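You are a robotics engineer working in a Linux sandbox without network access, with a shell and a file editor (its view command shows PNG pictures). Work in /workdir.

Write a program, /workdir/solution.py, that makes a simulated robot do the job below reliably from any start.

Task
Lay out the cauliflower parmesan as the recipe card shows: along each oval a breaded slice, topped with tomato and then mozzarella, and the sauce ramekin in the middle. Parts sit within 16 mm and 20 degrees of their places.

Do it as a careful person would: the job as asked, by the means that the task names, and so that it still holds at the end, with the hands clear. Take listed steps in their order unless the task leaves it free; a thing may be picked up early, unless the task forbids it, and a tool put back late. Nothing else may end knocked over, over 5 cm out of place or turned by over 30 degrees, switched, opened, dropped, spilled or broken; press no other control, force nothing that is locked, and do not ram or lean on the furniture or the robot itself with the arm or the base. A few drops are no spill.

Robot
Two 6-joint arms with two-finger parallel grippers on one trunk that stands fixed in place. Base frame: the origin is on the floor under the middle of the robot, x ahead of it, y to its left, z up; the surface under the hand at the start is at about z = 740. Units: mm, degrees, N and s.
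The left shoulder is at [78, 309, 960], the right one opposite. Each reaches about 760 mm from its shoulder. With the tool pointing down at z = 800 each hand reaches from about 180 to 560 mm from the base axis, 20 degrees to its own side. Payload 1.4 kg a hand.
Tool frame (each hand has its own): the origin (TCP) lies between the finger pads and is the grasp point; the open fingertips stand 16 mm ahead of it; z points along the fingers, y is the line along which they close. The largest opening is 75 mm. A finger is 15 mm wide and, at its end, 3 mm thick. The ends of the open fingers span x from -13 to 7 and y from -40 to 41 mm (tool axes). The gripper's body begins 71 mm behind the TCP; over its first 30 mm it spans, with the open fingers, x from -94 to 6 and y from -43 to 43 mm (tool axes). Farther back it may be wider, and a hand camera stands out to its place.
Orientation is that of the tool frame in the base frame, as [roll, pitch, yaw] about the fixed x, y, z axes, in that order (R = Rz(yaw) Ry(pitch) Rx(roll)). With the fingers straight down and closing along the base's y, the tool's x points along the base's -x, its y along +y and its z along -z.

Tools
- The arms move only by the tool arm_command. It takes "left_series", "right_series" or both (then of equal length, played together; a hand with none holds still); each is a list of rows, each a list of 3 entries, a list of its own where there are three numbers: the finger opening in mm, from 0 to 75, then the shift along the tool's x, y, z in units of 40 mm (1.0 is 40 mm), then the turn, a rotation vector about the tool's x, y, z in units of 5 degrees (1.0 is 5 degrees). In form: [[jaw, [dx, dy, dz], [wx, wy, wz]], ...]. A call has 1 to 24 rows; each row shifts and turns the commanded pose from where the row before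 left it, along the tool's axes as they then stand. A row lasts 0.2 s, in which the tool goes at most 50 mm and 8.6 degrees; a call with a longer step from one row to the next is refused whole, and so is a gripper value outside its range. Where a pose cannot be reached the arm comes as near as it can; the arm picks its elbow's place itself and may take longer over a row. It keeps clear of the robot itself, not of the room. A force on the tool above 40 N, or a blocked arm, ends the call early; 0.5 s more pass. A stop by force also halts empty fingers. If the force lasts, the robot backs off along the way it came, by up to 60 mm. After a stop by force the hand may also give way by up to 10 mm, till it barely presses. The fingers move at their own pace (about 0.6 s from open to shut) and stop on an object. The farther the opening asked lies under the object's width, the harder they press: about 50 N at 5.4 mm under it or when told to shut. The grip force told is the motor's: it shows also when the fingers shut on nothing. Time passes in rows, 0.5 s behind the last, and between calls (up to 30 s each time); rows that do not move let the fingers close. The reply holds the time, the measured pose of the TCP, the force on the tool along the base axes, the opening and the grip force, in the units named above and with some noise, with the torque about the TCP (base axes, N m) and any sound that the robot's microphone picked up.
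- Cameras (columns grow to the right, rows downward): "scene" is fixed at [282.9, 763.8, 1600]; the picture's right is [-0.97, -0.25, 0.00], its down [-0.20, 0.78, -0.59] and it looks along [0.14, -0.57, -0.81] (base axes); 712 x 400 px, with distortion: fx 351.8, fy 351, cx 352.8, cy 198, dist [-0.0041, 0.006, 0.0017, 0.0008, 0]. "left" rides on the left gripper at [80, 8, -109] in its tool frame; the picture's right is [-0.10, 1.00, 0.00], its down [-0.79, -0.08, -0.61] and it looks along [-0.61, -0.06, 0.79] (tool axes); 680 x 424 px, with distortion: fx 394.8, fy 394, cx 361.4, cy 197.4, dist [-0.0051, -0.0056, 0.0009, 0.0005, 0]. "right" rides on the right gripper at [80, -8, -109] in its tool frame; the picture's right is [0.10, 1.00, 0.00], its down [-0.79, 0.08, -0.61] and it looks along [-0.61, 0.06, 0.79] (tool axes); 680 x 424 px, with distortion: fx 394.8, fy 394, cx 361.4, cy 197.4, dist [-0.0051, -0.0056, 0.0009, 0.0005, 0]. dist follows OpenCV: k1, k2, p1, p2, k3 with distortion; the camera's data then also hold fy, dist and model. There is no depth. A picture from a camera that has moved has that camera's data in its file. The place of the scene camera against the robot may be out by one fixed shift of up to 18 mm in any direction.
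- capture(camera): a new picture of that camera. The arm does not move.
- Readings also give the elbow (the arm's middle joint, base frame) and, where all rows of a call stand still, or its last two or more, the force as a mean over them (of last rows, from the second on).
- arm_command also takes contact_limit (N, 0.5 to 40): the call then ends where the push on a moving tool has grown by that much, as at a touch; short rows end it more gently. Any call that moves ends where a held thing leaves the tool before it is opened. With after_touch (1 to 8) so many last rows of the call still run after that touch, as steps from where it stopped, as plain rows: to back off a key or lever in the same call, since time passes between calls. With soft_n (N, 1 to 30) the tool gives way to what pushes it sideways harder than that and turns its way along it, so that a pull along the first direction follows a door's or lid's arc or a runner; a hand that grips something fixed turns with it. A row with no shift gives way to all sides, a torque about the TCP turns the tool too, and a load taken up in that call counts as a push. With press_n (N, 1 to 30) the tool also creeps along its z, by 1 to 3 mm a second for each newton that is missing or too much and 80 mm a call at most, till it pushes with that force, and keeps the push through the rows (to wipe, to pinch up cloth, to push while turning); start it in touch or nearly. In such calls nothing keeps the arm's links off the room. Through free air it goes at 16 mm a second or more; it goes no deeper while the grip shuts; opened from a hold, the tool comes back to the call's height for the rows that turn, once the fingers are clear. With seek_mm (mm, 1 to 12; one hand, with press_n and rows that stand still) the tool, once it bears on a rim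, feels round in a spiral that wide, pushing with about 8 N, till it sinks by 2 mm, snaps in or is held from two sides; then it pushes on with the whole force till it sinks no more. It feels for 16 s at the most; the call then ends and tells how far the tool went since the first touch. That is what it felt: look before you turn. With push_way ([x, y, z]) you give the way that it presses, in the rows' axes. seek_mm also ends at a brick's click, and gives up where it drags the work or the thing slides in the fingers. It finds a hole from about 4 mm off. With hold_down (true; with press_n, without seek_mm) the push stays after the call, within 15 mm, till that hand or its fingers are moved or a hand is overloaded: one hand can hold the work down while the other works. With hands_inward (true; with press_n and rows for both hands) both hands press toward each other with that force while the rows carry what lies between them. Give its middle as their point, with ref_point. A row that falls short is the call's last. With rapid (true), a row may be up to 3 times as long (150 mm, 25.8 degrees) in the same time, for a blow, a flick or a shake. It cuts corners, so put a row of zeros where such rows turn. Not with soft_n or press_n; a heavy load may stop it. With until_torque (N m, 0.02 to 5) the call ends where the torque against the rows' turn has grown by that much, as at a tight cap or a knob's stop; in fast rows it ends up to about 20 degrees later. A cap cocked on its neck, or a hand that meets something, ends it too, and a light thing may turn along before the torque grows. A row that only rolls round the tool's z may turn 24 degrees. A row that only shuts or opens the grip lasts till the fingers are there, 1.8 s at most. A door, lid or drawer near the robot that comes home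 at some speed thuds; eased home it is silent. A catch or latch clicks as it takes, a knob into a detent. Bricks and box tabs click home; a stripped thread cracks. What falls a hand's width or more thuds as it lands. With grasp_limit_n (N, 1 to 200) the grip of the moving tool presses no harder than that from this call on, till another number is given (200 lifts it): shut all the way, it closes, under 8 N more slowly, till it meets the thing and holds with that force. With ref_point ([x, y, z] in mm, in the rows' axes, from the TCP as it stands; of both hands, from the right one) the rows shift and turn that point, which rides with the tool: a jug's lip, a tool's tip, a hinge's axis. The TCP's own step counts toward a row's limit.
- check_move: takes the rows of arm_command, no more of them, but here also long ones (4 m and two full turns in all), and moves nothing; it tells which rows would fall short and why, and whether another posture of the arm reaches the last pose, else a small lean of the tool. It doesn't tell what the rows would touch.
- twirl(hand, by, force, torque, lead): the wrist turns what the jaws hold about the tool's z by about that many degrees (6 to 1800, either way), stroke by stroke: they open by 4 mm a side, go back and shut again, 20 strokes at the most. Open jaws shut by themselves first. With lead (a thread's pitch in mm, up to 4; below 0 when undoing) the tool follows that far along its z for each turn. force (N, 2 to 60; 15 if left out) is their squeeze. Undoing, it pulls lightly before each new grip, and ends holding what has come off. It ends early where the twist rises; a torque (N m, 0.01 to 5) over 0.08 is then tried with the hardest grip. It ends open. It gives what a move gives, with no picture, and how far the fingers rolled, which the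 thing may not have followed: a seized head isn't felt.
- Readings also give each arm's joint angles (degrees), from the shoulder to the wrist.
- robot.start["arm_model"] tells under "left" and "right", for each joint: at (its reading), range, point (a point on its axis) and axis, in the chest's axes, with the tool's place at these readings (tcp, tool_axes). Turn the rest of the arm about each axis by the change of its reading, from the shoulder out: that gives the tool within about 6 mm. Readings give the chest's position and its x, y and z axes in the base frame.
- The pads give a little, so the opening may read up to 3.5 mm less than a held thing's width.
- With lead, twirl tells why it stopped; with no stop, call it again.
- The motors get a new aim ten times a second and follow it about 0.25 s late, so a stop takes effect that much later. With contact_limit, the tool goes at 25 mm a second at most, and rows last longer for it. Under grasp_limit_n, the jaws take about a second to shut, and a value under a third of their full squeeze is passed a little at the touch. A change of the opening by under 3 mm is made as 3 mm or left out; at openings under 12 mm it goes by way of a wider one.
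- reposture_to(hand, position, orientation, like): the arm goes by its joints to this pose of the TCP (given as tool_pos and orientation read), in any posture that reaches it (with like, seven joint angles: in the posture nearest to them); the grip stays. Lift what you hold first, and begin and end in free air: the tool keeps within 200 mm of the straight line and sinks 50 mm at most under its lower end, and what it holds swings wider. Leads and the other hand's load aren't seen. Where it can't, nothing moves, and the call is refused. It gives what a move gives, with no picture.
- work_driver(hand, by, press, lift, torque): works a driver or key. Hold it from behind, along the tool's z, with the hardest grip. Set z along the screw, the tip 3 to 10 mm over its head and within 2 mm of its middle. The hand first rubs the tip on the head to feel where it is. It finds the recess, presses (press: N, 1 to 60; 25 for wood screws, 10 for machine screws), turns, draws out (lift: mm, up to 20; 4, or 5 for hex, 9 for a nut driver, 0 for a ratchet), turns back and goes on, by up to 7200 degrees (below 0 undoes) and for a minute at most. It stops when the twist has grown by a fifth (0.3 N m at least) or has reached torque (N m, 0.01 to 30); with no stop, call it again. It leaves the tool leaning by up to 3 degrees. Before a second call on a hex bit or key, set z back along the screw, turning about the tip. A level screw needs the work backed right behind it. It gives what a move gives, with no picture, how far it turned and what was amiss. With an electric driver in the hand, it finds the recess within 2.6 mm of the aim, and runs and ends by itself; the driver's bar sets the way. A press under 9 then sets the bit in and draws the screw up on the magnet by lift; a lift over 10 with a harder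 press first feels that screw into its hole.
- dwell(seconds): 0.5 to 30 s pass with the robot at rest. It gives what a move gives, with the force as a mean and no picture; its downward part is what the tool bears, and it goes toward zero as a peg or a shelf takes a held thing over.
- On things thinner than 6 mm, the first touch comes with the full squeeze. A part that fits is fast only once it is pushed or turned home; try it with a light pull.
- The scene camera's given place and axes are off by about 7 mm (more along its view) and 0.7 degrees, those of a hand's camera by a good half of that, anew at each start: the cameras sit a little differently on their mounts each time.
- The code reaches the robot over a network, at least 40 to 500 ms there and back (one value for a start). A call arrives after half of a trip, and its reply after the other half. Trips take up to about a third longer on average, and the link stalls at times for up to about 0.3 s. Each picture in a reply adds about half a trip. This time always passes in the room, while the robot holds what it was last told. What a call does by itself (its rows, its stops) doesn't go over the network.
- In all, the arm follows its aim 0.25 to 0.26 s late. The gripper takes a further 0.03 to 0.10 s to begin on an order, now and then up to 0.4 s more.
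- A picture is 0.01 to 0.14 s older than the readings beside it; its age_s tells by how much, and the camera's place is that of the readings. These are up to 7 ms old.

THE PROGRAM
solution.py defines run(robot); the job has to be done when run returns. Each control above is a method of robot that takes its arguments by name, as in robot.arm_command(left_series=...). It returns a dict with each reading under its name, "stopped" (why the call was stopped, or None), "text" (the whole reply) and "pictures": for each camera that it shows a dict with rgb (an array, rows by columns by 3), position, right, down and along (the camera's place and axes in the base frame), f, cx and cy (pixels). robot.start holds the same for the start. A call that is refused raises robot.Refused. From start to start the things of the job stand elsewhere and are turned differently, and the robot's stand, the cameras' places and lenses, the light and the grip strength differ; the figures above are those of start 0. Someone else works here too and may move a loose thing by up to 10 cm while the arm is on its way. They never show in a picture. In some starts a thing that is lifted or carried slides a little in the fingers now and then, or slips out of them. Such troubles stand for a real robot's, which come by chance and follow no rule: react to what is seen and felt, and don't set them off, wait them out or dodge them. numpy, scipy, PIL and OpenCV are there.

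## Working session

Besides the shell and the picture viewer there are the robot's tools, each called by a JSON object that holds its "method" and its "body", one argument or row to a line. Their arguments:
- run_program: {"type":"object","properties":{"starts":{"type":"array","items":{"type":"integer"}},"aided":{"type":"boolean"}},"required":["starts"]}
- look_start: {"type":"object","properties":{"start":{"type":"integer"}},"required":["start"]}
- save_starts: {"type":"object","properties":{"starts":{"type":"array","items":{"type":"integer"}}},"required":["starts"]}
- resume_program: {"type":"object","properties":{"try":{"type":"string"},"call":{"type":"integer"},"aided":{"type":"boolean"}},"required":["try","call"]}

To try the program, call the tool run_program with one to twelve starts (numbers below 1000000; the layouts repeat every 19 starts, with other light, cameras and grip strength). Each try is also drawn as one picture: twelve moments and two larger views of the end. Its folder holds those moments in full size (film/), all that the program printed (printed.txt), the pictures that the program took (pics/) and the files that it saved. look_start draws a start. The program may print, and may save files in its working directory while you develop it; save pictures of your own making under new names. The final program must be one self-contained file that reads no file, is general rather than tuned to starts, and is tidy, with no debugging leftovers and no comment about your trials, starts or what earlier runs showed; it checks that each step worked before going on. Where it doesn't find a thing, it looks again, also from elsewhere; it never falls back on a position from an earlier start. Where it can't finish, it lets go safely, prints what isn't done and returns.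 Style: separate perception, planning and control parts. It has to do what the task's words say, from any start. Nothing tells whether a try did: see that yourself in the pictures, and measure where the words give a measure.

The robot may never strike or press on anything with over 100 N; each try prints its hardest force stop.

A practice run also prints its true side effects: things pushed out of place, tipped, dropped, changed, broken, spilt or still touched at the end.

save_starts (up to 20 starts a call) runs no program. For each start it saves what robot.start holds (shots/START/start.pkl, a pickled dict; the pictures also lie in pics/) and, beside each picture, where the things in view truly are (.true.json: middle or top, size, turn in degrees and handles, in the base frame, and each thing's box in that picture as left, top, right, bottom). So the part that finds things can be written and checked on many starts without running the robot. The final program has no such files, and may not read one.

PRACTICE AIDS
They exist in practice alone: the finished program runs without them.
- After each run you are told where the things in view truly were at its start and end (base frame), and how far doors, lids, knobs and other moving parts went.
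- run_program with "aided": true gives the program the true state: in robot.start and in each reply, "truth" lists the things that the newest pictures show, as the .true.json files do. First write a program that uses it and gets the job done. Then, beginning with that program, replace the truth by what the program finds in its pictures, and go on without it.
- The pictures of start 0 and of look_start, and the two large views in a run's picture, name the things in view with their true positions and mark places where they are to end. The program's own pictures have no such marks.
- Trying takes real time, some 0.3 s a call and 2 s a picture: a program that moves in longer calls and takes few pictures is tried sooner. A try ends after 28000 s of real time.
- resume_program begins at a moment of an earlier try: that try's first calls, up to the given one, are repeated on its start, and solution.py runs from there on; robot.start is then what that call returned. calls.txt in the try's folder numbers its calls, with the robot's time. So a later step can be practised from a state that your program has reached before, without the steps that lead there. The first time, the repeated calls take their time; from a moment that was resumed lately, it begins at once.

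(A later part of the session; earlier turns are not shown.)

```bash
cd /workdir && wc -l src/*.py && cat build.py && cat src/p0_head.py src/p1_things.py
```

```text
  109 src/dev.py
   21 src/inject.py
   34 src/p0_head.py
  215 src/p1_things.py
  233 src/p2_kin.py
  143 src/p3_view.py
  209 src/p4_sheet.py
  199 src/p5_parts.py
  326 src/p6_plan.py
  215 src/p7_control.py
  385 src/p8_job.py
 2089 total
import glob,sys
src=''.join(open(f).read() for f in sorted(glob.glob('/workdir/src/p*.py')))
for a in sys.argv[1:]: src+='\n'+open('/workdir/src/'+a+'.py').read()
open('/workdir/solution.py','w').write(src); compile(src,'s','exec'); print(len(src.splitlines()),'lines')
"""Lay out the cauliflower parmesan as the recipe card shows.

The card's order is kept: four breaded slices, four tomato slices, four mozzarella
slices, then the ramekin. The arms' readings are some degrees off, so each arm first
calibrates itself on the pattern that is printed on the baking sheet. Every part is
looked at just before it is gripped, and again after it is let go; its place is looked
at just before it is set down. After any surprise the table is surveyed anew.

Sections: the things, kinematics, perception, planning, control, the job.
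Units: mm, degrees, N, in the robot's base frame.
"""
import itertools
from dataclasses import dataclass, replace
from operator import attrgetter

import cv2
import numpy as np
from scipy.optimize import least_squares, linear_sum_assignment
from scipy.spatial.transform import Rotation

CHANCE = np.random.default_rng(0)


class Surprise(Exception):
    """Something is not as it was thought to be; `where` is the place to look at."""

    def __init__(self, message, where=None):
        super().__init__(message)
        self.where = where


class Failure(Exception):
    """The job cannot go on."""


# ======================================================================================
# The things
# ======================================================================================

TABLE_Z = 740.0
FLOOR_Z = 744.0     # inside the trays and the sheet
RIM_Z, RIM_WIDTH = 754.0, 9.0
SHEET_SIZE, TRAY_SIZE = (304.0, 224.0), (330.0, 240.0)
OVAL_CENTRES = np.array([(88.0, 50.0), (88.0, -50.0), (-88.0, 50.0), (-88.0, -50.0)])
OVAL_AXES, CIRCLE_RADIUS = (49.05, 35.1), 31.1


def circle(radius, count=40):
    angles = np.arange(count) * 2 * np.pi / count
    return radius * np.column_stack([np.cos(angles), np.sin(angles)])


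def grid(half_x, half_y, step):
    """Offsets on a centred grid."""
    xs, ys = (np.arange(-(half // step), half // step + 0.5) * step for half in (half_x, half_y))
    return np.array(np.meshgrid(xs, ys)).reshape(2, -1).T


@dataclass(eq=False)
class Pan:
    """The baking sheet or a tray."""
    size: tuple
    xy: np.ndarray
    yaw: float

    def place(self, local):
        return self.xy + turned(local, self.yaw)

    def local(self, xy):
        return turned(xy - self.xy, -self.yaw)

    def depth(self, xy):
        """How far points lie inside the outer edge."""
        return (np.array(self.size) / 2 - np.abs(self.local(xy))).min(-1)

    def area(self, step):
        return self.place(grid(self.size[0] / 2, self.size[1] / 2, step))


@dataclass(frozen=True)
class Cue:
    """How a thing is told from its ground."""
    channel: tuple              # mix of log red, green and blue in which it is the brighter
    contrast: float             # a clear edge in that channel
    shows_side: bool = True     # its side wall looks like its top


@dataclass(frozen=True, eq=False)
class Kind:
    """A kind of thing: an upright prism, how it looks, and how it is gripped."""
    name: str
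    count: int
    outline: np.ndarray         # counter-clockwise, about its middle
    height: float
    cues: tuple
    round: bool = True
    plain: bool = False         # its top is of one even shade
    width: float = 0.0          # between the fingers
    grip_force: float = 4.0     # food keeps a dent from 7 N on
    squash: float = 0.0         # how far it may be squeezed, if it is soft
    tip_height: float = 1.5     # of the fingertips over its foot
    heft: float = 1.0           # its weight against that of a slice


# A slice of cauliflower narrows toward its stem, at -x.
SLICE_OUTLINE = np.array([
    (43.5, -1), (43.5, 7.5), (41.5, 15.5), (37.5, 21.5), (31, 23.5), (24, 24), (16.5, 25.5), (9, 27), (1.5, 26),
    (-6, 23.5), (-14, 21), (-21.5, 19), (-29, 16), (-35, 13.5), (-40, 9), (-42.5, 2), (-43.5, -4.5),
    (-41.5, -11), (-37, -15.5), (-29.5, -18), (-21.5, -19.5), (-13.5, -21), (-5.5, -22.5), (2.5, -23.5),
    (10.5, -25), (18.5, -27), (26, -25.5), (32, -22), (38, -17), (41.5, -9.5)])

SLICE = Kind("breaded slice", 4, SLICE_OUTLINE, 18, (Cue((0.6, 0.4, -1), 0.25),), round=False, width=55, tip_height=3)
RAW_SLICE = replace(SLICE, name="unbreaded slice", count=1)
TOMATO = Kind("tomato slice", 4, circle(25.1), 11, (Cue((1, -1, 0), 0.3),), width=50.5, squash=2.5, heft=0.4)
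MOZZARELLA = Kind("mozzarella slice", 4, circle(20.1), 11, (Cue((0, 0.7, 0.3), 0.08, False), Cue((0.5, 0.5, -1), 0.04)),
                  plain=True, width=41, grip_force=3, heft=0.3)
RAMEKIN = Kind("sauce ramekin", 1, circle(28), 36, (Cue((-1.3, 1, 0), 0.15),),
               width=56, grip_force=20, tip_height=13, heft=2)
LAYERS = (SLICE, TOMATO, MOZZARELLA)
RECIPE = LAYERS + (RAMEKIN,)
SORTS = ((RAMEKIN,), (SLICE, RAW_SLICE), (TOMATO,), (MOZZARELLA,))     # kinds that look alike; the faintest last


@dataclass(eq=False)
class Thing:
    """A thing where it lies, or the place where one belongs."""
    kind: Kind
    xy: np.ndarray
    yaw: float = 0.0
    z: float = FLOOR_Z      # of its foot
    slope: tuple = (0, 0)   # of its faces along x and y, if it leans on something
    score: float = 1.0      # how clearly it was seen
    redness: float = 0.0
    tries: int = 0          # how often it has been set on its place

    @property
    def middle(self):
        return at_height(self.xy, self.z + self.kind.height / 2)

    @property
    def top(self):
        return self.z + self.kind.height

    @property
    def outline(self):
        return self.xy + turned(self.kind.outline, self.yaw)

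    @property
    def body(self):
        return np.vstack([at_height(self.outline[::3], z) for z in (self.z, self.top)])

    def distance(self, other):
        return float(np.linalg.norm(self.xy - other.xy))

    def lies_at(self, other):
        self.xy, self.yaw, self.z, self.slope = other.xy, other.yaw, other.z, other.slope

    def gap(self, xy):
        """About how far points lie outside its outline, seen from above."""
        offsets, outline = xy - self.xy, self.outline - self.xy
        reach = np.linalg.norm(outline, axis=1)
        reach = reach[0] if self.kind.round else np.interp(bearing(offsets), bearing(outline), reach, period=360)
        return np.hypot(offsets[..., 0], offsets[..., 1]) - reach - 1


class World:
    """What is known of the table."""

    def __init__(self):
        self.sheet, self.trays, self.things = None, [], []
        self.grips_tried = []

    @property
    def pans(self):
        return self.trays + ([self.sheet] if self.sheet else [])

    def of_kind(self, *kinds):
        return [thing for thing in self.things if thing.kind in kinds]

    def lacks(self, *kinds):
        return len(self.of_kind(*kinds)) < sum(kind.count for kind in kinds)

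    def tell_slices_apart(self):
        """The unbreaded slice is the palest."""
        slices = sorted(self.of_kind(SLICE, RAW_SLICE), key=attrgetter("redness"))
        for thing in slices:
            stands_out = len(slices) > SLICE.count or thing.redness < slices[len(slices) // 2].redness - 0.09
            thing.kind = RAW_SLICE if thing is slices[0] and stands_out else SLICE

    def has_room_for(self, thing):
        """False if its middle lies within a known thing, or over the ramekin, whose sauce looks like a tomato."""
        return not any(other.kind is RAMEKIN or min(thing.top, other.top) - max(thing.z, other.z) > 5
                       for other in self.things if other.gap(thing.xy) < -3)

    def ground(self, xy):
        """The height of the ground; as long as a tray is not known, it may be anywhere."""
        return TABLE_Z if len(self.trays) == 2 and not self.pan_under(xy) else FLOOR_Z

    def above(self, thing):
        """The things that lie on it. Of two that overlap on one level, the later leans on the earlier."""
        later = self.things[self.things.index(thing) + 1:]
        return [other for other in self.things
                if other.z > thing.z + (-5 if other in later else 5) and thing.gap(other.outline).min() < -3]

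    def under(self, place):
        """The thing that a place lies on, if any."""
        return next((other for other in self.things
                     if abs(other.top - place.z) < 3 and other.gap(place.xy) < 0), None)

    def pan_under(self, xy):
        return next((pan for pan in self.pans if pan.depth(xy) > 0), None)

    def things_after(self, pan, moved):
        """Copies of the things as they lie when a pan takes another pose and its load goes along."""
        return [replace(thing, xy=moved.place(pan.local(thing.xy)), yaw=thing.yaw + moved.yaw - pan.yaw)
                if pan.depth(thing.xy) > 0 else thing for thing in self.things]

    def move(self, pan, moved):
        for thing, after in zip(self.things, self.things_after(pan, moved)):
            thing.lies_at(after)
        pan.xy, pan.yaw = moved.xy, moved.yaw

    def solids(self, xy, ignore=None):
        """For each rim and thing: how far points are from it, seen from above, and the height of its top."""
        for pan in self.pans:
            yield np.abs(pan.depth(xy) - RIM_WIDTH / 2) - RIM_WIDTH / 2, RIM_Z
        for thing in self.things:
            if thing is not ignore:
                yield thing.gap(xy), thing.top

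    def supports(self, thing):
        """The heights of the rims and things on which something at this place could rest."""
        return [top for gap, top in self.solids(np.vstack([thing.outline, thing.xy])) if gap.min() < 2]

    def clearance(self, points, level, ignore):
        """How far points are from the rims and things that stand higher than `level`."""
        least = np.inf
        for gap, top in self.solids(points[..., :2], ignore):
            least = np.minimum(least, np.where(top > level + 1, np.maximum(gap, points[..., 2] - top), np.inf))
        return least

    def leeway(self, points):
        """How far points are from the card, which leans back behind the pans."""
        ys = np.arange(-900.0, 901.0, 20.0)
        known = np.vstack([pan.area(8.0) for pan in self.pans] + [np.zeros((1, 2))])
        far_edge = np.where(np.abs(known[:, 1] - ys[:, None]) < 40, known[:, 0], 0).max(1)
        limit = np.interp(points[..., 1], ys, np.maximum(far_edge + 5, 430)) + 0.35 * (points[..., 2] - TABLE_Z)
        return limit - points[..., 0]
```

```bash
cd /workdir && cat src/p5_parts.py
```

```text
# ======================================================================================
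# Perception: parts and trays
# ======================================================================================

def outline_normals(outline):
    along = np.roll(outline, -1, 0) - np.roll(outline, 1, 0)
    return turned(along, -90) / np.linalg.norm(along, axis=1, keepdims=True)


def mean_of_seen(values):
    count = np.isfinite(values).sum(-1)
    return np.where(count > 0, np.nansum(values, -1) / np.maximum(count, 1), np.nan)


def evenness(view, kind, middles, axes, gap):
    """From 0 to 1: whether the tops of things at these poses are of one shade, as a glint or a sunny patch is not."""
    inner = min(1 - gap / 8, 0.82) * np.vstack([kind.outline[::4], 0.45 * kind.outline[2::8]])
    top = middles[..., None, :] + at_height(inner, kind.height / 2) @ transposed(axes)
    shades = view.colours(top)[..., 1]
    variance = np.nan_to_num(mean_of_seen(shades ** 2) - mean_of_seen(shades) ** 2)
    return 1 / (1 + (variance / 0.01) ** 2)


def edge_score(views, kind, middles, axes, gap, every=1):
    """How well things at these poses explain the pictures: 1 for a clear edge all round, 0 for none."""
    return np.max([cue_score(views, kind, cue, middles, axes, gap, every) for cue in kind.cues], 0)


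def cue_score(views, kind, cue, middles, axes, gap, every):
    """The score fades where less than 60 % of the outline is in sight."""
    normals = at_height(outline_normals(kind.outline)[::every], 0.0) @ transposed(axes)
    waist = middles[..., None, :] + at_height(kind.outline[::every], 0.0) @ transposed(axes)
    total, count, seen = 0.0, 0.0, False
    for view in views:
        near_side = (((view.position - waist) * normals).sum(-1, keepdims=True) > 0) & cue.shows_side
        points = waist + np.where(near_side, 1 - kind.height / 2, kind.height / 2 - 0.5) * axes[..., None, :, 2]
        step = view.colours(points - gap * normals) - view.colours(points + gap * normals)
        step = np.tanh(step @ cue.channel / cue.contrast)
        weight = np.isfinite(step) * plainness(waist - view.position)
        even = evenness(view, kind, middles, axes, gap) if kind.plain else 1.0
        total = total + even * (np.nan_to_num(step) * weight).sum(-1)
        count = count + weight.sum(-1)
        seen = seen | (weight > 0)
    return total / np.maximum(count, 1e-6) * np.minimum(seen.mean(-1) / 0.6, 1)


def best_pose(views, guess, turns, half, step, *gaps):
    """The best of the level shifts of a guess, on a grid, and of these turns."""
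    middles, yaws = guess.middle + at_height(grid(half, half, step), 0.0), guess.yaw + np.array(turns)
    scores = np.mean([[edge_score(views, guess.kind, middles, thing_axes(yaw, guess.slope), gap) for yaw in yaws]
                      for gap in gaps], 0)
    turn_index, place_index = np.unravel_index(scores.argmax(), scores.shape)
    return replace(guess, xy=middles[place_index, :2], yaw=wrap(yaws[turn_index]), score=float(scores.max()))


def refine(view, guess):
    """The best pose within a few millimetres; for a slice, both ways round are tried."""
    if guess.kind.round:
        found = best_pose([view], guess, [0], 5, 1.0, 1.5)
        return replace(best_pose([view], found, [0], 1.5, 0.3, 0.7), score=found.score)
    rough = best_pose([view], guess, range(0, 360, 12), 12, 4.0, 5.0)
    ways = [best_pose([view], rough, range(way - 12, way + 13, 4), 8, 2.0, 3.0) for way in (0, 180)]
    return max((best_pose([view], way, range(-3, 4), 2.1, 0.7, 1.5, 4.5) for way in ways), key=attrgetter("score"))


def fit_freely(views, guess):
    """The best pose at any height and slope; random poses are drawn ever closer round the best ones."""
    pose, spread = np.r_[guess.middle, guess.yaw, 0, 0], np.diag([7, 7, 8, 10, 0.25, 0.25]) ** 2
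    for gap in np.linspace(5, 1.5, 12):
        poses = CHANCE.multivariate_normal(pose, spread, 400)
        scores = edge_score(views, guess.kind, poses[:, :3], thing_axes(poses[:, 3], poses[:, 4:]), gap)
        best = poses[np.argsort(0.3 * (poses[:, 4:] ** 2).sum(1) - scores)[:40]]
        pose, spread = best.mean(0), 1.5 * np.cov(best.T)
    return replace(guess, xy=pose[:2], z=pose[2] - guess.kind.height / 2, yaw=pose[3], slope=pose[4:],
                   score=scores.max())


def top_colour(view, xy, z, radius=11.0):
    """Redness and yellowness (logarithms of ratios) of the ground round `xy` at height `z`."""
    colours = view.colours(at_height(xy[..., None, :] + circle(radius, 6), z))
    return [mean_of_seen(colours @ mix) for mix in ((1, -1, 0), (0, 1, -1))]


def has_colour(kind, red, yellow):
    if kind is MOZZARELLA:
        return (np.abs(red - 0.05) < 0.2) & (np.abs(yellow - 0.15) < 0.25)
    if kind in (SLICE, RAW_SLICE):
        return (yellow > 0.3) & (np.abs(red - 0.2) < 0.35)
    return red > 0.4


def find_in(view, like, places, leniency=0.0):
    """All things that one view shows near any of `places` with the kind, height and slope of `like`, clearest first."""
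    kind, top = like.kind, like.z + min(like.kind.height, 28)
    places = places[view.shows(at_height(places, top)) > 0.1]
    places = places[has_colour(kind, *top_colour(view, places, top))]
    if not len(places):
        return []
    middles, gap = at_height(places, like.middle[2]), 3.0 if kind.round else 6.0
    scores = np.max([edge_score([view], kind, middles, thing_axes(yaw, like.slope), gap, 2)
                     for yaw in ([0] if kind.round else range(0, 180, 30))], 0)
    candidates = []
    while scores.max() > 0.35 and len(candidates) < 12:
        best = places[scores.argmax()]
        candidates.append(refine(view, replace(like, xy=best)))
        scores[np.linalg.norm(places - best, axis=1) < (30 if candidates[-1].score > 0.8 else 14)] = -1
    found, least = [], 0.62 - max(leniency, 0.15 * np.any(like.slope))
    for thing in clearest_first(candidates):
        if thing.score > least and all(thing.distance(other) > 35 for other in found):
            found.append(replace(thing, redness=top_colour(view, thing.xy, top)[0]))
    return found


def clearest_first(things):
    return sorted(things, key=attrgetter("score"), reverse=True)


def shows_tomato_held(view):
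    """Whether the middle of where the load should be is red."""
    middle = view.load.mean(0)
    pixels = view.lens.project(middle + 0.4 * (view.load - middle), *view.model.mount())
    return np.nanmedian(np.log(sample(view.rgb, pixels) + 8) @ (1, -1, 0)) > 0.5


def find_tracks(views, like, places, spread=9.0, leniency=0.0):
    """Group what the views find; a track lists the views of one thing, each with what it found."""
    finds = [(view, thing) for view in views for thing in find_in(view, like, places, leniency)]
    tracks = []
    while finds:
        groups = [[find for find in finds if find[1].distance(thing) < spread] for _, thing in finds]
        tracks.append(max(groups, key=lambda group: sum(thing.score for _, thing in group)))
        finds = [find for find in finds if find[1].distance(tracks[-1][0][1]) > 25]
    return tracks


def sight_of(view, thing):
    """How plainly a view shows a thing; 0 if much of its outline is out of sight."""
    shown = view.shows(at_height(thing.outline, thing.top))
    return shown.mean() if (shown > 0).mean() > 0.7 else 0.0


def find(views, like, places, witnesses=1, leniency=0.0):
    """The things on which enough views agree, the best attested first."""
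    things = []
    for track in find_tracks(views, like, places, leniency=leniency):
        found = [thing for _, thing in track]
        weights = np.array([(sight_of(view, thing) + 0.05) * thing.score ** 2 for view, thing in track])
        xy = weights @ [thing.xy for thing in found] / weights.sum()
        ways = heading(np.array([thing.yaw for thing in found]))
        axis = bearing(weights @ heading(2 * bearing(ways))) / 2
        yaw = wrap(axis + 180 * (weights @ ways @ heading(axis) < 0))
        redness = [thing.redness for thing in found if np.isfinite(thing.redness)] or [like.redness]
        thing = replace(like, xy=xy, yaw=yaw, redness=float(np.median(redness)))
        could_see = sum(sight_of(view, thing) > 0.3 for view in views)
        thing.score = sum(thing.score for thing in found) / max(could_see, len(found))
        if len(found) >= witnesses and thing.score > 0.25:
            things.append(thing)
    return clearest_first(things)


def find_lying(world, views, kind, places):
    """The things of a kind that lie free on the ground."""
    found = find(views, Thing(kind, places[0]), places, witnesses=2)
    return [replace(thing, z=world.ground(thing.xy)) for thing in found if not world.supports(thing)]


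def find_fallen(world, views, kind, places):
    """The things of a kind in any pose, also on others or leaning on them."""
    things = []
    for z in FLOOR_Z + np.array([4, 16, 30]):
        for guess in find(views, Thing(kind, places[0], z=z), places, leniency=0.15)[:8]:
            thing = fit_freely(views, guess)
            supports = world.supports(thing)
            if not supports or np.linalg.norm(thing.slope) < 0.12:
                level = min([world.ground(thing.xy)] + supports, key=lambda level: abs(level - thing.z))
                thing = best_pose(views, replace(thing, z=level, slope=(0, 0)), [0], 6, 1.0, 1.5)
            if sum(sight_of(view, thing) > 0.2 for view in views) > 1:
                things.append(thing)
    return clearest_first(things)


def tray_outline():
    half_x, half_y = np.array(TRAY_SIZE) / 2
    xs, ys = np.linspace(20 - half_x, half_x - 20, 14), np.linspace(20 - half_y, half_y - 20, 10)
    return np.array([(half_x, y) for y in ys] + [(x, half_y) for x in xs[::-1]]
                    + [(-half_x, y) for y in ys[::-1]] + [(x, -half_y) for x in xs])


TRAY = Kind("tray", 2, tray_outline(), RIM_Z - TABLE_Z, (Cue((-1, 0, 1), 0.25, False),), round=False)


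def find_tray(views, around, half):
    """The pale tray on the wooden table whose middle is within `half` of `around`."""
    found = best_pose(views, Thing(TRAY, around, z=TABLE_Z), range(-90, 90, 5), half, 10.0, 10.0)
    for half, step, spin in ((12, 4.0, 1.5), (4.5, 1.5, 0.5)):
        found = best_pose(views, found, spin * np.arange(-3, 4), half, step, step + 1.5)
    return Pan(TRAY_SIZE, found.xy, found.yaw) if found.score > 0.45 else None
```

```bash
cd /workdir && cat src/p8_job.py
```

```text
# ======================================================================================
# The job
# ======================================================================================

TABLE = np.array([440.0, 160.0]) + grid(240, 600, 40)       # what the hands can reach, and a little more
HIGH, MIDDLING, LOW = (960, 1080), (850, 1000), (825, 870)  # heights of the TCP for looking
FAINT, FAIR, CLEAR = 0.25, 0.5, 0.72                        # scores of things


def table_near(xy):
    distances = np.linalg.norm(TABLE - xy, axis=1)
    return TABLE[distances < max(170, distances.min() + 80)]


class Scout:
    """Looks about with the hand cameras and keeps the world up to date."""

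    def __init__(self, arms, world):
        self.arms, self.world = arms, world

    def use(self, hand):
        """An arm, with the other one out of its way."""
        for arm in self.arms.values():
            if arm.hand != hand:
                arm.park()
        return self.arms[hand]

    def views(self, arm, xy, z, heights, count, worth=None, like=None, until=np.inf):
        """Yield views of some points, each from another side, till all are seen as well as `until`."""
        worth = np.ones(len(xy)) if worth is None else worth
        tried, seen, holding = [], np.zeros(len(xy)), arm.held is not None
        while len(tried) < count and seen.min() < until:
            wanted = worth * (np.maximum(1 - seen / until, 0) + 0.01)
            pose = viewpoint(self.world, arm, xy, z, wanted, heights, tried, like)
            if pose is None:
                return
            tried.append(pose)
            try:
                self.use(arm.hand).travel(pose)
            except Surprise as surprise:
                if holding:
                    raise
                print(f"Trying another viewpoint: {surprise}.")
                continue
            view = arm.view()
            seen += view.shows(at_height(xy, z))
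            yield view

    def side_of(self, arm, xy):
        """The points that this arm is to look at."""
        return xy[(xy[:, 1] - 20) * arm.model.side >= -40]

    def begin(self):
        """Calibrate both arms, then find everything. A rough search first tells where the trays and tomatoes are."""
        world, calibration = self.world, Calibration(arm.model for arm in self.arms.values())
        for arm in self.arms.values():
            self.calibrate(arm, calibration)
        world.sheet = calibration.sheet
        views = self.look_over(TABLE, HIGH)
        self.find_missing(views, TABLE, find_lying, FAINT, SORTS[:-1])
        views += self.calibrate_on_tomatoes(calibration)
        for view in views:
            view.refresh()
        self.find_trays(views)
        world.sheet, world.things = calibration.sheet, []
        self.take_stock(views, TABLE)
        if world.lacks(RAW_SLICE, *RECIPE):
            self.survey()
        if len(world.trays) < 2:
            self.find_trays(self.look_over(TABLE, HIGH))

    def calibrate(self, arm, calibration):
        views = []
        for _ in range(3):
            views += self.first_sighting(arm, calibration)
            if calibration.count(arm.model):
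                views += self.more_sightings(arm, calibration)
            if calibration.count(arm.model) >= 6:
                break
        else:
            raise Failure(f"the {arm.hand} camera does not find the baking sheet")
        fingers = locate_fingers(views)
        if fingers is not None:
            calibration.add_fingers(arm.model, fingers)

    def calibrate_on_tomatoes(self, calibration):
        """Carry the calibration to the side of the table where the sheet is not."""
        tomatoes = self.world.of_kind(TOMATO)
        if not tomatoes:
            return []
        views = self.look_round(np.vstack([tomato.outline[::10] for tomato in tomatoes]), 7)
        around = np.vstack([tomato.xy + grid(24, 24, 4) for tomato in tomatoes])
        tracks = find_tracks(views, tomatoes[0], around, spread=14)
        calibration.add_landmarks([track for track in tracks if len(track) > 2])
        return views

    def first_sighting(self, arm, calibration):
        """Search for the sheet, first where it is known or likely to be."""
        sheet, views = calibration.sheet, []
        likely = table_near(sheet.xy if sheet else TABLE.mean(0))
        for view in itertools.chain(self.views(arm, likely, FLOOR_Z, HIGH, 3),
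                                    self.views(arm, self.side_of(arm, TABLE), FLOOR_Z, HIGH, 6, until=1.0)):
            views.append(view)
            shown = TABLE[view.shows(at_height(TABLE, FLOOR_Z)) > 0].mean(0)
            yaws = (sheet.yaw if sheet else -45) + np.arange(-90, 90, 4.0)
            sighting = best_sighting(view, sheet_guesses(view, shown, 240, yaws), UNCALIBRATED, least=90)
            if sighting:
                calibration.add(sighting)
                break
        return views

    def more_sightings(self, arm, calibration):
        views = []
        for view in self.views(arm, calibration.sheet.place(PATTERN[::5]), FLOOR_Z, MIDDLING, 9):
            views.append(view)
            sheet = calibration.sheet
            sighting = best_sighting(view, [sheet], UNCALIBRATED) or best_sighting(
                view, sheet_guesses(view, sheet.xy, 120, sheet.yaw + np.arange(-44, 45, 4.0)), UNCALIBRATED, least=90)
            if sighting:
                calibration.add(sighting)
        return views

    def look_over(self, area, heights):
        """Views that together show all of an area well."""
        views = []
        for arm in sorted(self.arms.values(), key=lambda arm: -abs(arm.pose[1] - parking_pose(arm.model.side)[1])):
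            own = self.side_of(arm, area)
            if len(own):
                views += self.views(arm, own, FLOOR_Z, heights, 3 + len(own) // 40, until=1.3)
        return views

    def look_round(self, xy, count):
        """Near views of some points from several sides."""
        arm = self.arms["left" if xy[:, 1].mean() > 0 else "right"]
        return list(self.views(arm, xy, FLOOR_Z, (830, 960), count))

    def find_trays(self, views):
        world, trays = self.world, []
        for kinds in ((SLICE, RAW_SLICE, RAMEKIN), (TOMATO, MOZZARELLA)):
            xy = [thing.xy for thing in world.of_kind(*kinds) if world.sheet.depth(thing.xy) < 0]
            tray = xy and (find_tray(views, np.mean(xy, 0), 40) or find_tray(views, np.mean(xy, 0), 120))
            trays += [tray] if tray else []
        world.trays = trays

    def find_missing(self, views, area, search, least, sorts=SORTS):
        """Search the views for things that are not known; returns those that are too faint to be sure of."""
        world, faint = self.world, []
        places = np.unique(np.round((area[:, None] + grid(20, 20, 4)).reshape(-1, 2) / 4), axis=0) * 4
        for kinds in sorts:
            for thing in search(world, views, kinds[0], places) if world.lacks(*kinds) else []:
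                if world.lacks(*kinds) and world.has_room_for(thing):
                    (world.things if thing.score > least else faint).append(thing)
        world.tell_slices_apart()
        return faint

    def take_stock(self, views, area):
        """Check the known things that the views show; returns faint things that may be missing ones."""
        world = self.world

        def search():
            return self.find_missing(views, area, find_lying, FAIR) + self.find_missing(views, area, find_fallen, CLEAR)

        faint = search()    # first, as a thing that has fallen may cover others
        count = len(world.things)
        for thing in sorted(world.things[::-1], key=lambda thing: -thing.z):
            if not world.above(thing) and sum(sight_of(view, thing) > 0.3 for view in views) > 1:
                found = find(views, thing, thing.xy + grid(16, 16, 4))
                if found:
                    thing.lies_at(found[0])
                else:
                    world.things.remove(thing)
        return search() if len(world.things) < count else faint

    def follow_sheet(self, view, guess=None):
        """Take the sheet's pose from a view that shows it about where it was, or where it is guessed."""
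        world = self.world
        guess = guess or world.sheet
        sighting = best_sighting(view, [guess], CALIBRATED, world.things_after(world.sheet, guess), least=35)
        if sighting:
            world.move(world.sheet, sighting.sheet(guess.yaw))
        return sighting is not None

    def check_sheet(self, views):
        """False if the views should show the sheet, but don't, not even a hand's length away."""
        sheet = self.world.sheet
        pattern = at_height(sheet.place(PATTERN[::5]), FLOOR_Z)
        shown = {view: view.shows(pattern).mean() for view in views}
        views = sorted((view for view in views if shown[view] > 0.3), key=shown.get, reverse=True)
        return (not views or any(self.follow_sheet(view) for view in views)
                or any(self.follow_sheet(view, guess) for view in views
                       for guess in sheet_guesses(view, sheet.xy, 120, sheet.yaw + np.arange(-44, 45, 3.0))))

    def check_trays(self, views):
        for tray in self.world.trays:
            rim = at_height(tray.place(TRAY.outline), RIM_Z)
            if views and np.mean(np.max([view.shows(rim) for view in views], 0) > 0.2) > 0.75:
                found = find_tray(views, tray.xy, 20) or find_tray(views, tray.xy, 120)
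                if found:
                    tray.xy, tray.yaw = found.xy, found.yaw

    def survey(self, where=None):
        """Look round a place. While something is missing, look at all the table, then closely at faint things."""
        world, faint = self.world, []
        areas = [] if where is None else [(table_near(where), MIDDLING)]
        for area, heights in areas + [(TABLE, HIGH)]:
            views = self.look_over(area, heights)
            sheet_found = self.check_sheet(views)
            self.check_trays(views)
            faint += self.take_stock(views, area)
            if sheet_found and not world.lacks(*RECIPE):
                return
        faint = [thing for thing in clearest_first(faint) if world.lacks(thing.kind) and world.has_room_for(thing)][:3]
        if faint:
            views = [view for thing in faint for view in self.look_round(thing.outline[::3], 4)]
            self.find_missing(views, np.array([thing.xy for thing in faint]), find_fallen, FAIR)

    def confirm(self, arm, thing, like):
        """Look at a thing from near and correct its pose; a large correction needs a second view.

        The two arms disagree a little about a place, so a tray and its load are shifted along with it.
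        """
        world = self.world
        pan, seen = world.pan_under(thing.xy), False
        for view in self.views(arm, thing.xy + 1.2 * (thing.outline[::3] - thing.xy), thing.top, LOW, 3, like=like):
            if pan is world.sheet:
                self.follow_sheet(view)
            for found in find_in(view, thing, thing.xy + grid(28, 28, 4))[:1]:
                as_thought = misplacement(found, thing) < 0.45 and abs(wrap(found.yaw - thing.yaw)) < 90
                if pan in world.trays and found.distance(thing) < 20:
                    world.move(pan, replace(pan, xy=pan.xy + found.xy - thing.xy))
                thing.lies_at(found)
                if as_thought:
                    return
                seen = True
        if not seen:
            world.things.remove(thing)
            raise Surprise(f"a {thing.kind.name} is not where it was", thing.xy)

    def last_look(self, arm, part):
        """How far a part lies from where it is thought to be, seen from just over it.

        The fingers may hide it from there, so at a second try it is enough that nothing speaks against it.
        """
        view = arm.view()
        if plainness(at_height(part.xy, part.top) - view.position) < 0.3:
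            return np.zeros(2)
        found = find_in(view, part, part.xy + grid(12, 12, 4), leniency=0.15)
        if found and misplacement(found[0], part) < 0.6:
            return found[0].xy - part.xy
        if found or sum(part.gap(pose[:2]) < 0 for pose in self.world.grips_tried) < 2:
            raise Surprise(f"a {part.kind.name} does not lie between the fingers", part.xy)
        return np.zeros(2)

    def confirm_place(self, arm, place, like):
        """Look at a place with the part in the hand; returns the place as it now is."""
        world = self.world
        sheet, support = replace(world.sheet), world.under(place)
        if sheet.depth(place.xy) < 0:
            return place
        xy = np.vstack([(support or place).outline[::3], sheet.place(PATTERN[::10])])
        worth = np.where(np.arange(len(xy)) < len(xy) - len(PATTERN[::10]), 3.0, 1.0)
        low = travel_height(arm.held.kind)
        sheet_seen, support_seen = False, support is None
        for view in self.views(arm, xy, FLOOR_Z, (low, low + 30), 4, worth, like):
            sheet_seen = self.follow_sheet(view) or sheet_seen
            support_seen = support_seen or find_in(view, support, support.xy + grid(4, 4, 4))
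            if sheet_seen and support_seen:
                return replace(place, xy=world.sheet.place(sheet.local(place.xy)),
                               yaw=place.yaw + world.sheet.yaw - sheet.yaw)
        raise Surprise(f"the place for a {place.kind.name} is not as it was", place.xy)


class Cook:
    """Brings one part after the other to its place."""

    def __init__(self, robot):
        self.robot, self.world = robot, World()
        left, right = (Arm(robot, hand) for hand in SIDES)
        left.partner, right.partner = right, left
        self.arms = {"left": left, "right": right}
        self.scout = Scout(self.arms, self.world)
        self.transfer = None    # the latest

    def work(self):
        self.scout.begin()
        inspected, surprises, pending = False, 0, None
        for _ in range(100):
            try:
                if pending:
                    self.let_go()
                    self.scout.survey(pending.where)
                    pending = None
                transfer = next_transfer(self.world)
                if transfer:
                    inspected = False
                    self.carry_out(transfer)
                elif inspected:
                    return
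                else:
                    self.scout.survey(self.world.sheet.xy)
                    inspected = True
            except Surprise as surprise:
                print(f"Looking again: {surprise}.")
                pending, surprises = surprise, surprises + 1
                if surprises > 30:
                    break
        raise Failure("too many tries")

    def carry_out(self, planned):
        world, part = self.world, planned.part
        arm = self.scout.use(planned.hand)
        self.scout.confirm(arm, part, at_least(planned.pick, TRAVEL_Z))
        self.transfer = transfer = direct_transfer(world, part, planned.place, [arm.hand])
        if transfer.cost > planned.cost + RELAY_COST:
            return
        self.pick(arm, transfer)
        arm.rise()
        place = self.scout.confirm_place(arm, transfer.place, at_least(transfer.put, TRAVEL_Z))
        put = transfer.put + np.r_[place.xy - transfer.place.xy, 0, place.yaw - transfer.place.yaw, 0]
        self.put(arm, place, put)
        part.tries += any(misplacement(place, own) < 1 for own in places_for(world, part.kind))
        self.scout.confirm(arm, part, at_least(put, TRAVEL_Z))

    def pick(self, arm, transfer):
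        """Grip a part, and correct the transfer by where the hand has it. If this fails, the part is sought anew."""
        part, hover = transfer.part, np.array([0, 0, transfer.part.kind.height + 10])
        self.world.things.remove(part)
        self.world.grips_tried.append(transfer.pick.copy())
        arm.open(transfer.opening)
        arm.travel(transfer.pick)
        arm.line_up(transfer.pick[:3] + hover)
        offset = self.scout.last_look(arm, part)
        part.xy = part.xy + offset
        transfer.pick[:2] += offset
        arm.line_up(transfer.pick[:3] + hover)
        gap = arm.set_down(transfer.pick[:3])
        if np.linalg.norm(gap) > 6:
            raise Surprise(f"the fingers do not get down beside a {part.kind.name}", part.xy)
        transfer.pick[2] -= gap[2]
        transfer.put[2] -= gap[2]
        arm.grip(part)

    def put(self, arm, place, pose):
        part = arm.held
        arm.travel(pose)
        arm.line_up(pose[:3] + [0, 0, 16])
        arm.set_down(pose[:3] - [0, 0, 0.5])
        part.lies_at(place)
        self.world.things.append(part)
        arm.open(self.transfer.opening)
        arm.rise()

    def let_go(self):
        """Empty the hands and lift them; a part that is still held goes back where it was taken."""
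        for arm in self.arms.values():
            if arm.held:
                self.put(arm, arm.held, self.transfer.pick)
            elif self.transfer and self.transfer.hand == arm.hand:
                arm.open(self.transfer.opening)
            arm.rise()

    def finish(self):
        """Take the hands clear and tell what is left undone."""
        for _ in range(3):
            try:
                self.let_go()
                for arm in self.arms.values():
                    arm.park()
                break
            except (Surprise, self.robot.Refused) as trouble:
                print(f"The hands are not clear yet: {trouble}.")
        undone = [f"{len(places)} x {kind.name}" for kind in RECIPE
                  for places in [open_work(self.world, kind)[1] if self.world.sheet else range(kind.count)] if places]
        print("Not in place: " + ", ".join(undone) + "." if undone else "All parts are in place.")


def run(robot):
    cook = Cook(robot)
    try:
        cook.work()
    except (Failure, Surprise, robot.Refused) as trouble:
        print(f"Stopping: {trouble}.")
    finally:
        cook.finish()
```

```bash
cd /workdir && cat src/p6_plan.py
```

```text
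# ======================================================================================
# Planning
# ======================================================================================

TRAVEL_Z = 820.0        # of the TCP: the fingertips pass over a finished stack
LEANS = np.arange(-20.0, 51.0, 5.0)
PAD = np.array([-0.5, 0.0, 10.5])       # the middle of where the fingers press, in the tool frame
ALLOWED_SHIFT, ALLOWED_TURN = 16.0, 20.0
RELAY_COST = 4.0

# A finger's corners as (x, thickness, z) in the tool frame.
FINGER_CORNERS = np.array([(6.5, 3, 16), (-5.5, 3, 16), (-13, 4.5, 6), (6.5, 6, -5), (-23, 6, -5), (6.5, 10, -20),
                           (-38, 10, -20), (6.5, 17, -35), (-60, 17, -35), (6.5, 25, -50), (-94, 10, -45)])


@dataclass(frozen=True)
class Hold:
    """A way to take a part. All but the plain one are for parts that have fallen into cramped places."""
    along: float = 0.0      # from a slice's middle
    higher: float = 0.0
    margin: float = 19.0    # by which the fingers open wider than the part

    @property
    def cost(self):
        return (self.along / 11) ** 2 + (self.higher / 2.2) ** 2 + (19 - self.margin) / 3

    def width(self, kind):
        return kind.width + 0.55 * min(self.along, 0)

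    def opening(self, kind):
        return min(self.width(kind) + self.margin, 75.0)


def holds_for(kind):
    shifts = ([0], [0, 3]) if kind.round else ([0, -22, 22], [0, 4, 8])
    return [Hold(*way) for way in itertools.product(*shifts, [19, 10])]


def hand_shape(opening):
    """Points on the fingers, the gripper's body and the camera, in the tool frame."""
    fingers = [on_finger(FINGER_CORNERS, opening, sign) for sign in (1, -1)]
    body = list(itertools.product((-94, 6), (-43, 43), (-71, -100)))
    camera = list(itertools.product((66, 96), (-22, 0, 22), (-124, -96)))
    return np.vstack(fingers + [body, camera])


def travel_height(kind=None):
    return TRAVEL_Z + (kind.tip_height if kind else 0.0)


def gently(steps):
    """Shares of a way, from 0 to 1, that begin and end slowly and grow by 1 / `steps` at the most."""
    return (1 - np.cos(np.linspace(0, np.pi, int(1.5 * steps) + 3))) / 2


def sweep(start, goal, side, step):
    """Poses from one to another; the wrist goes straight, or in a bow that keeps the hand off the robot."""
    ends = np.array([start, goal])
    wrists = ends[:, :3] - frame(ends)[1] @ WRIST_TO_TCP
    rolls = wrap(ends[:, 3] - bearing(wrists - arm_base(side)))
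    shares = gently(max(np.linalg.norm(wrists[1] - wrists[0]) / step, abs(rolls[1] - rolls[0]) / 6,
                        abs(goal[4] - start[4]) / 4))
    lean = start[4] + shares * (goal[4] - start[4])
    for bow in np.arange(0.0, 161.0, 20.0):
        wrist = wrists[0] + np.outer(shares, wrists[1] - wrists[0]) + np.outer(np.sin(np.pi * shares), [bow, 0, 0])
        yaw = rolls[0] + shares * (rolls[1] - rolls[0]) + bearing(wrist - arm_base(side))
        poses = hand_pose(wrist + hand_axes(yaw, lean) @ WRIST_TO_TCP, yaw, lean)
        room = body_room(carried(hand_shape(75.0), poses)).min(-1)
        if room.min() > min(room[0], room[-1], 40) - 6:
            break
    return poses


def parking_pose(side):
    return np.array([170.0, 560.0, 950.0, 68.0, 0.0] if side > 0 else [260.0, -470.0, 950.0, -40.0, 0.0])


def viewpoint(world, arm, xy, z, worth, heights, tried=(), like=None):
    """The pose from which the arm's camera best shows the points, each weighed by its worth.

    It differs from the poses `tried` and resembles the pose `like`. A hand that holds
    something keeps its lean.
    """
    count, side = 6000, arm.model.side
    points = at_height(xy, z)
    aim = points[CHANCE.choice(len(points), count, p=worth / worth.sum())]
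    yaw = bearing(aim - arm_base(side)) + CHANCE.uniform(-110, 110, count)
    lean = np.full(count, arm.pose[4]) if arm.held else CHANCE.uniform(-5, 35, count)
    axes, mount = hand_axes(yaw, lean), arm.model.mount()
    pixel = CHANCE.uniform((-0.5, -0.35, 1), (0.5, 0.05, 1), (count, 3))
    ray, to_camera = apply(axes, pixel @ mount[1].T), axes @ mount[0]
    height = CHANCE.uniform(*heights, count) + to_camera[:, 2] - z
    poses = hand_pose(aim + ray * (height / ray[:, 2])[:, None] - to_camera, yaw, lean)

    poses = poses[joint_room(inverse(*frame(poses), side)) > 8]
    hand = carried(hand_shape(75.0), poses)
    apart = np.min([np.linalg.norm(hand[..., :2] - part[:2], axis=-1)
                    for part in (arm_base(-side), parking_pose(-side))], (0, 2))
    poses = poses[(world.leeway(hand).min(1) > 0) & (body_room(hand).min(1) > 20) & (apart > 200)]
    if not len(poses):
        return None
    pixels = arm.lens.project(from_hand(points, poses), *mount)
    in_sight = sample(arm.lens.hidden(mount, arm.opening, arm.load), pixels) < 0.5
    in_sight &= (np.abs(pixels / arm.lens.shape[::-1] - 0.5) < 0.47).all(-1)
    merit = (in_sight * plainness(points - carried(mount[0][None], poses))) @ worth / worth.sum()
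    if merit.max() == 0:
        return None
    merit /= merit.max()

    def unlikeness(pose):
        offset = poses - pose
        offset[:, 3] = wrap(offset[:, 3])
        return np.linalg.norm(offset / [300, 300, 300, 70, 35], axis=1)

    if len(tried):
        merit *= 0.4 + np.minimum(np.min([unlikeness(pose) for pose in tried], 0), 1)
    if like is not None:
        merit -= 0.12 * unlikeness(like)
    return poses[merit.argmax()]


@dataclass
class Transfer:
    """One hand takes a part at the pose `pick` and sets it on `place` at the pose `put`."""
    hand: str
    part: Thing
    place: Thing
    pick: np.ndarray
    put: np.ndarray
    opening: float
    cost: float


def shortfall(value, wanted, unit):
    return (np.maximum(wanted - value, 0) / unit) ** 2


def reach_room(side, poses, over):
    """Degrees left to the joints' limits at these poses and over them, with the elbow at rest."""
    low, high = inverse(*frame(poses), side), inverse(*frame(over), side)
    high[..., ELBOW] = low[..., ELBOW]
    return np.minimum(joint_room(low), joint_room(high))


def hand_costs(world, side, part, poses, levels, hold):
    """How awkward these poses are for a hand that has a part whose foot is at these levels."""
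    kind = part.kind
    closing = [on_finger(FINGER_CORNERS[:2], hold.width(kind) + more, sign) for more in (-2, 6) for sign in (1, -1)]
    shape = np.vstack([hand_shape(hold.opening(kind))] + closing)
    over = at_least(poses, travel_height(kind))
    room = reach_room(side, poses, over)
    roll = wrap(poses[:, 3] - bearing(poses[:, :3] - arm_base(side)))
    costs = np.where(room > 3, shortfall(room, 14, 7) + ((poses[:, 4] - 5) / 28) ** 2 + (roll / 180) ** 2, np.inf)
    for batch in np.array_split(np.flatnonzero(room > 3), len(poses) // 2000 + 1):
        points = carried(shape, poses[batch])
        clearance = world.clearance(points, levels[batch, None], part).min(-1)
        off_body = np.minimum(body_room(points), body_room(carried(shape, over[batch]))).min(-1)
        costs[batch] += (shortfall(clearance, 9, 3) + shortfall(off_body, 10, 5)
                         + np.maximum(-world.leeway(points).min(-1), 0) / 10
                         + np.where(np.minimum(clearance, off_body) < -6, np.inf, 0))
    return costs


def grip_poses(world, side, part, places, hold):
    """Poses of a hand that has a part at these places, and their costs; by place, way round, turn and lean.

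    The fingers reach down to the lower side of a part that leans, but they rather take it by its level sides.
    A grip that has been tried costs more.
    """
    kind = part.kind
    xy, z, yaw, slope = (np.array([getattr(place, name) for place in places], float)[:, None, None, None]
                         for name in ("xy", "z", "yaw", "slope"))
    along = hold.along * heading(yaw)
    turns = np.arange(0.0, 360.0, 10.0)[None] if kind.round else np.array([[0.0], [180.0]])
    yaw, lean = np.broadcast_arrays(yaw + turns[..., None], LEANS)
    axes = hand_axes(yaw, lean)
    cant = np.abs((slope * axes[..., :2, 1]).sum(-1))
    level = np.maximum(z + (slope * along).sum(-1) - cant * kind.width / 2, np.minimum(z, FLOOR_Z))
    tips = at_height(np.broadcast_to(xy + along, level.shape + (2,)), level + kind.tip_height + hold.higher)
    to_tips = np.minimum(axes @ FINGER_CORNERS[0], axes @ FINGER_CORNERS[1]) * [0, 0, 1] + axes @ PAD * [1, 1, 0]
    poses = hand_pose(tips - to_tips, yaw, lean)
    costs = hand_costs(world, side, part, poses.reshape(-1, 5), level.ravel(), hold).reshape(level.shape)
    costs += (cant / 0.15) ** 2
    for tried in world.grips_tried:
        offset = (poses[0, ..., :3] - tried[:3]) / [14, 14, 6]
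        costs[0] += 3 * np.exp(-(offset ** 2).sum(-1) - (wrap(yaw[0] - tried[3], 180) / 25) ** 2)
    costs[0] += hold.cost
    return poses, costs


class Grips:
    """How well a hand can hold a part where it lies, and at each of several other places.

    `costs` and `poses` are indexed by place, by the way round that a slice lies in
    the hand, and by lean. A part stays level as long as the last two don't change.
    """

    def __init__(self, world, hand, part, others):
        self.hand, self.places = hand, [part] + others
        hold = min(holds_for(part.kind), key=lambda hold: grip_poses(world, SIDES[hand], part, [part], hold)[1].min())
        poses, costs = grip_poses(world, SIDES[hand], part, self.places, hold)
        best = costs.argmin(2)[:, :, None]
        self.costs = np.take_along_axis(costs, best, 2)[:, :, 0]
        self.poses = np.take_along_axis(poses, best[..., None], 2)[:, :, 0]
        self.opening = hold.opening(part.kind)

    def costs_from(self, index):
        """The cost of a transfer between one place and each of the others."""
        return (self.costs[index] + self.costs).min((1, 2))

    def transfer(self, goal):
        """From the first place, where the part lies, to another."""
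        costs = self.costs[0] + self.costs[goal]
        best = np.unravel_index(costs.argmin(), costs.shape)
        return Transfer(self.hand, self.places[0], self.places[goal],
                        self.poses[0][best], self.poses[goal][best], self.opening, costs[best])


def direct_transfer(world, part, place, hands=SIDES):
    return min((Grips(world, hand, part, [place]).transfer(1) for hand in hands), key=lambda way: way.cost)


def spare_places(world, part, keep_off):
    """Free places on the pans where a part can be set down for a while."""
    xy = np.vstack([pan.area(14.0 if part.kind.round else 22.0) for pan in world.pans])
    places = []
    for yaw in [0.0] if part.kind.round else np.arange(0.0, 360.0, 15.0):
        outlines = xy[:, None] + turned(part.kind.outline[::2], yaw)
        free = world.clearance(at_height(outlines, FLOOR_Z), FLOOR_Z, part).min(1) > 9
        for place in keep_off:
            free &= place.gap(outlines).min(1) > 14
        places += [Thing(part.kind, point, yaw) for point in xy[free]]
    return places


def route(world, part, place):
    """The first transfer on the best way to a place: straight there, or by a spare place."""
    direct = direct_transfer(world, part, place)
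    if direct.cost < RELAY_COST:
        return direct
    spares = spare_places(world, part, [])
    grips = [Grips(world, hand, part, [place] + spares) for hand in SIDES]
    onward = np.min([own.costs_from(1) for own in grips], 0)
    costs = np.array([own.costs_from(0) + onward for own in grips])[:, 2:] + RELAY_COST
    if costs.min(initial=np.inf) >= direct.cost:
        return direct
    hand, index = np.unravel_index(costs.argmin(), costs.shape)
    return replace(grips[hand].transfer(index + 2), cost=costs.min())


def put_aside(world, thing, place):
    """A transfer that takes a thing out of the way of a place."""
    spares = spare_places(world, thing, [place, thing])
    grips = [Grips(world, hand, thing, spares) for hand in SIDES]
    costs = np.array([own.costs_from(0) + [thing.distance(other) / 100 for other in own.places] for own in grips])
    costs[:, 0] = np.inf
    hand, index = np.unravel_index(costs.argmin(), costs.shape)
    return replace(grips[hand].transfer(index), cost=costs.min())


def places_for(world, kind):
    """Where the card shows the parts of a kind; all slices point the same way."""
    sheet = world.sheet
    if kind is RAMEKIN:
        return [Thing(kind, sheet.xy)]
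    z = FLOOR_Z + sum(layer.height for layer in LAYERS[:LAYERS.index(kind)])
    return [Thing(kind, xy, sheet.yaw, z) for xy in sheet.place(OVAL_CENTRES)]


def misplacement(part, place):
    """How far a part is off a place, as a share of what the task allows."""
    spin = 0.0 if part.kind.round else abs(wrap(part.yaw - place.yaw, 180))
    return max(part.distance(place) / ALLOWED_SHIFT, spin / ALLOWED_TURN, abs(part.z - place.z) / 5)


def sits(world, part, place):
    """Whether it may stay. A part that is easily corrected is held to a closer measure."""
    return misplacement(part, place) < (0.85 if world.above(part) or part.tries > 2 else 0.5)


def open_work(world, kind):
    """The parts of a kind that are not on a place, and the places that have no part."""
    parts, places = world.of_kind(kind), places_for(world, kind)
    return ([part for part in parts if not any(sits(world, part, place) for place in places)],
            [place for place in places if not any(sits(world, part, place) for part in parts)])


def transfer_toward(world, part, place):
    """The next transfer that brings a part nearer to its place, or frees the one or the other."""
    in_the_way = world.above(part) + [thing for thing in world.things if thing is not part
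                                      and thing.top > place.z + 5 and thing.gap(place.outline).min() < 0]
    if in_the_way:
        thing = max(in_the_way, key=lambda thing: thing.top)
        while world.above(thing):
            thing = world.above(thing)[0]
        return put_aside(world, thing, place)
    other_way_round = replace(place, yaw=place.yaw + 180)
    if part.distance(place) < 30 and abs(wrap(part.yaw - other_way_round.yaw)) < 45 and part.tries:
        place, other_way_round = other_way_round, place
    transfer = route(world, part, place)
    if transfer.cost > 4 * RELAY_COST and not part.kind.round:
        transfer = min(transfer, route(world, part, other_way_round), key=lambda way: way.cost)
    return transfer


def next_transfer(world):
    """What to do next, in the card's order; None when all is in place."""
    for kind in RECIPE:
        parts, places = open_work(world, kind)
        if not places:
            continue
        if not parts:
            raise Surprise(f"a {kind.name} is missing")
        costs = np.array([np.min([Grips(world, hand, part, places).costs_from(0)[1:] for hand in SIDES], 0)
                          for part in parts])
        distances = np.array([[part.distance(place) for place in places] for part in parts])
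        costs = np.minimum(costs, 2 * RELAY_COST) + (distances / 400) ** 2 - 20 * (distances < 40)
        costs -= 10 * (world.sheet.depth(np.array([part.xy for part in parts])) > 0)[:, None]
        for row, column in sorted(zip(*linear_sum_assignment(costs)), key=lambda pair: costs[pair]):
            transfer = transfer_toward(world, parts[row], places[column])
            if np.isfinite(transfer.cost):
                return transfer
        raise Failure(f"no hand can bring a {kind.name} to its place")
    return None
```

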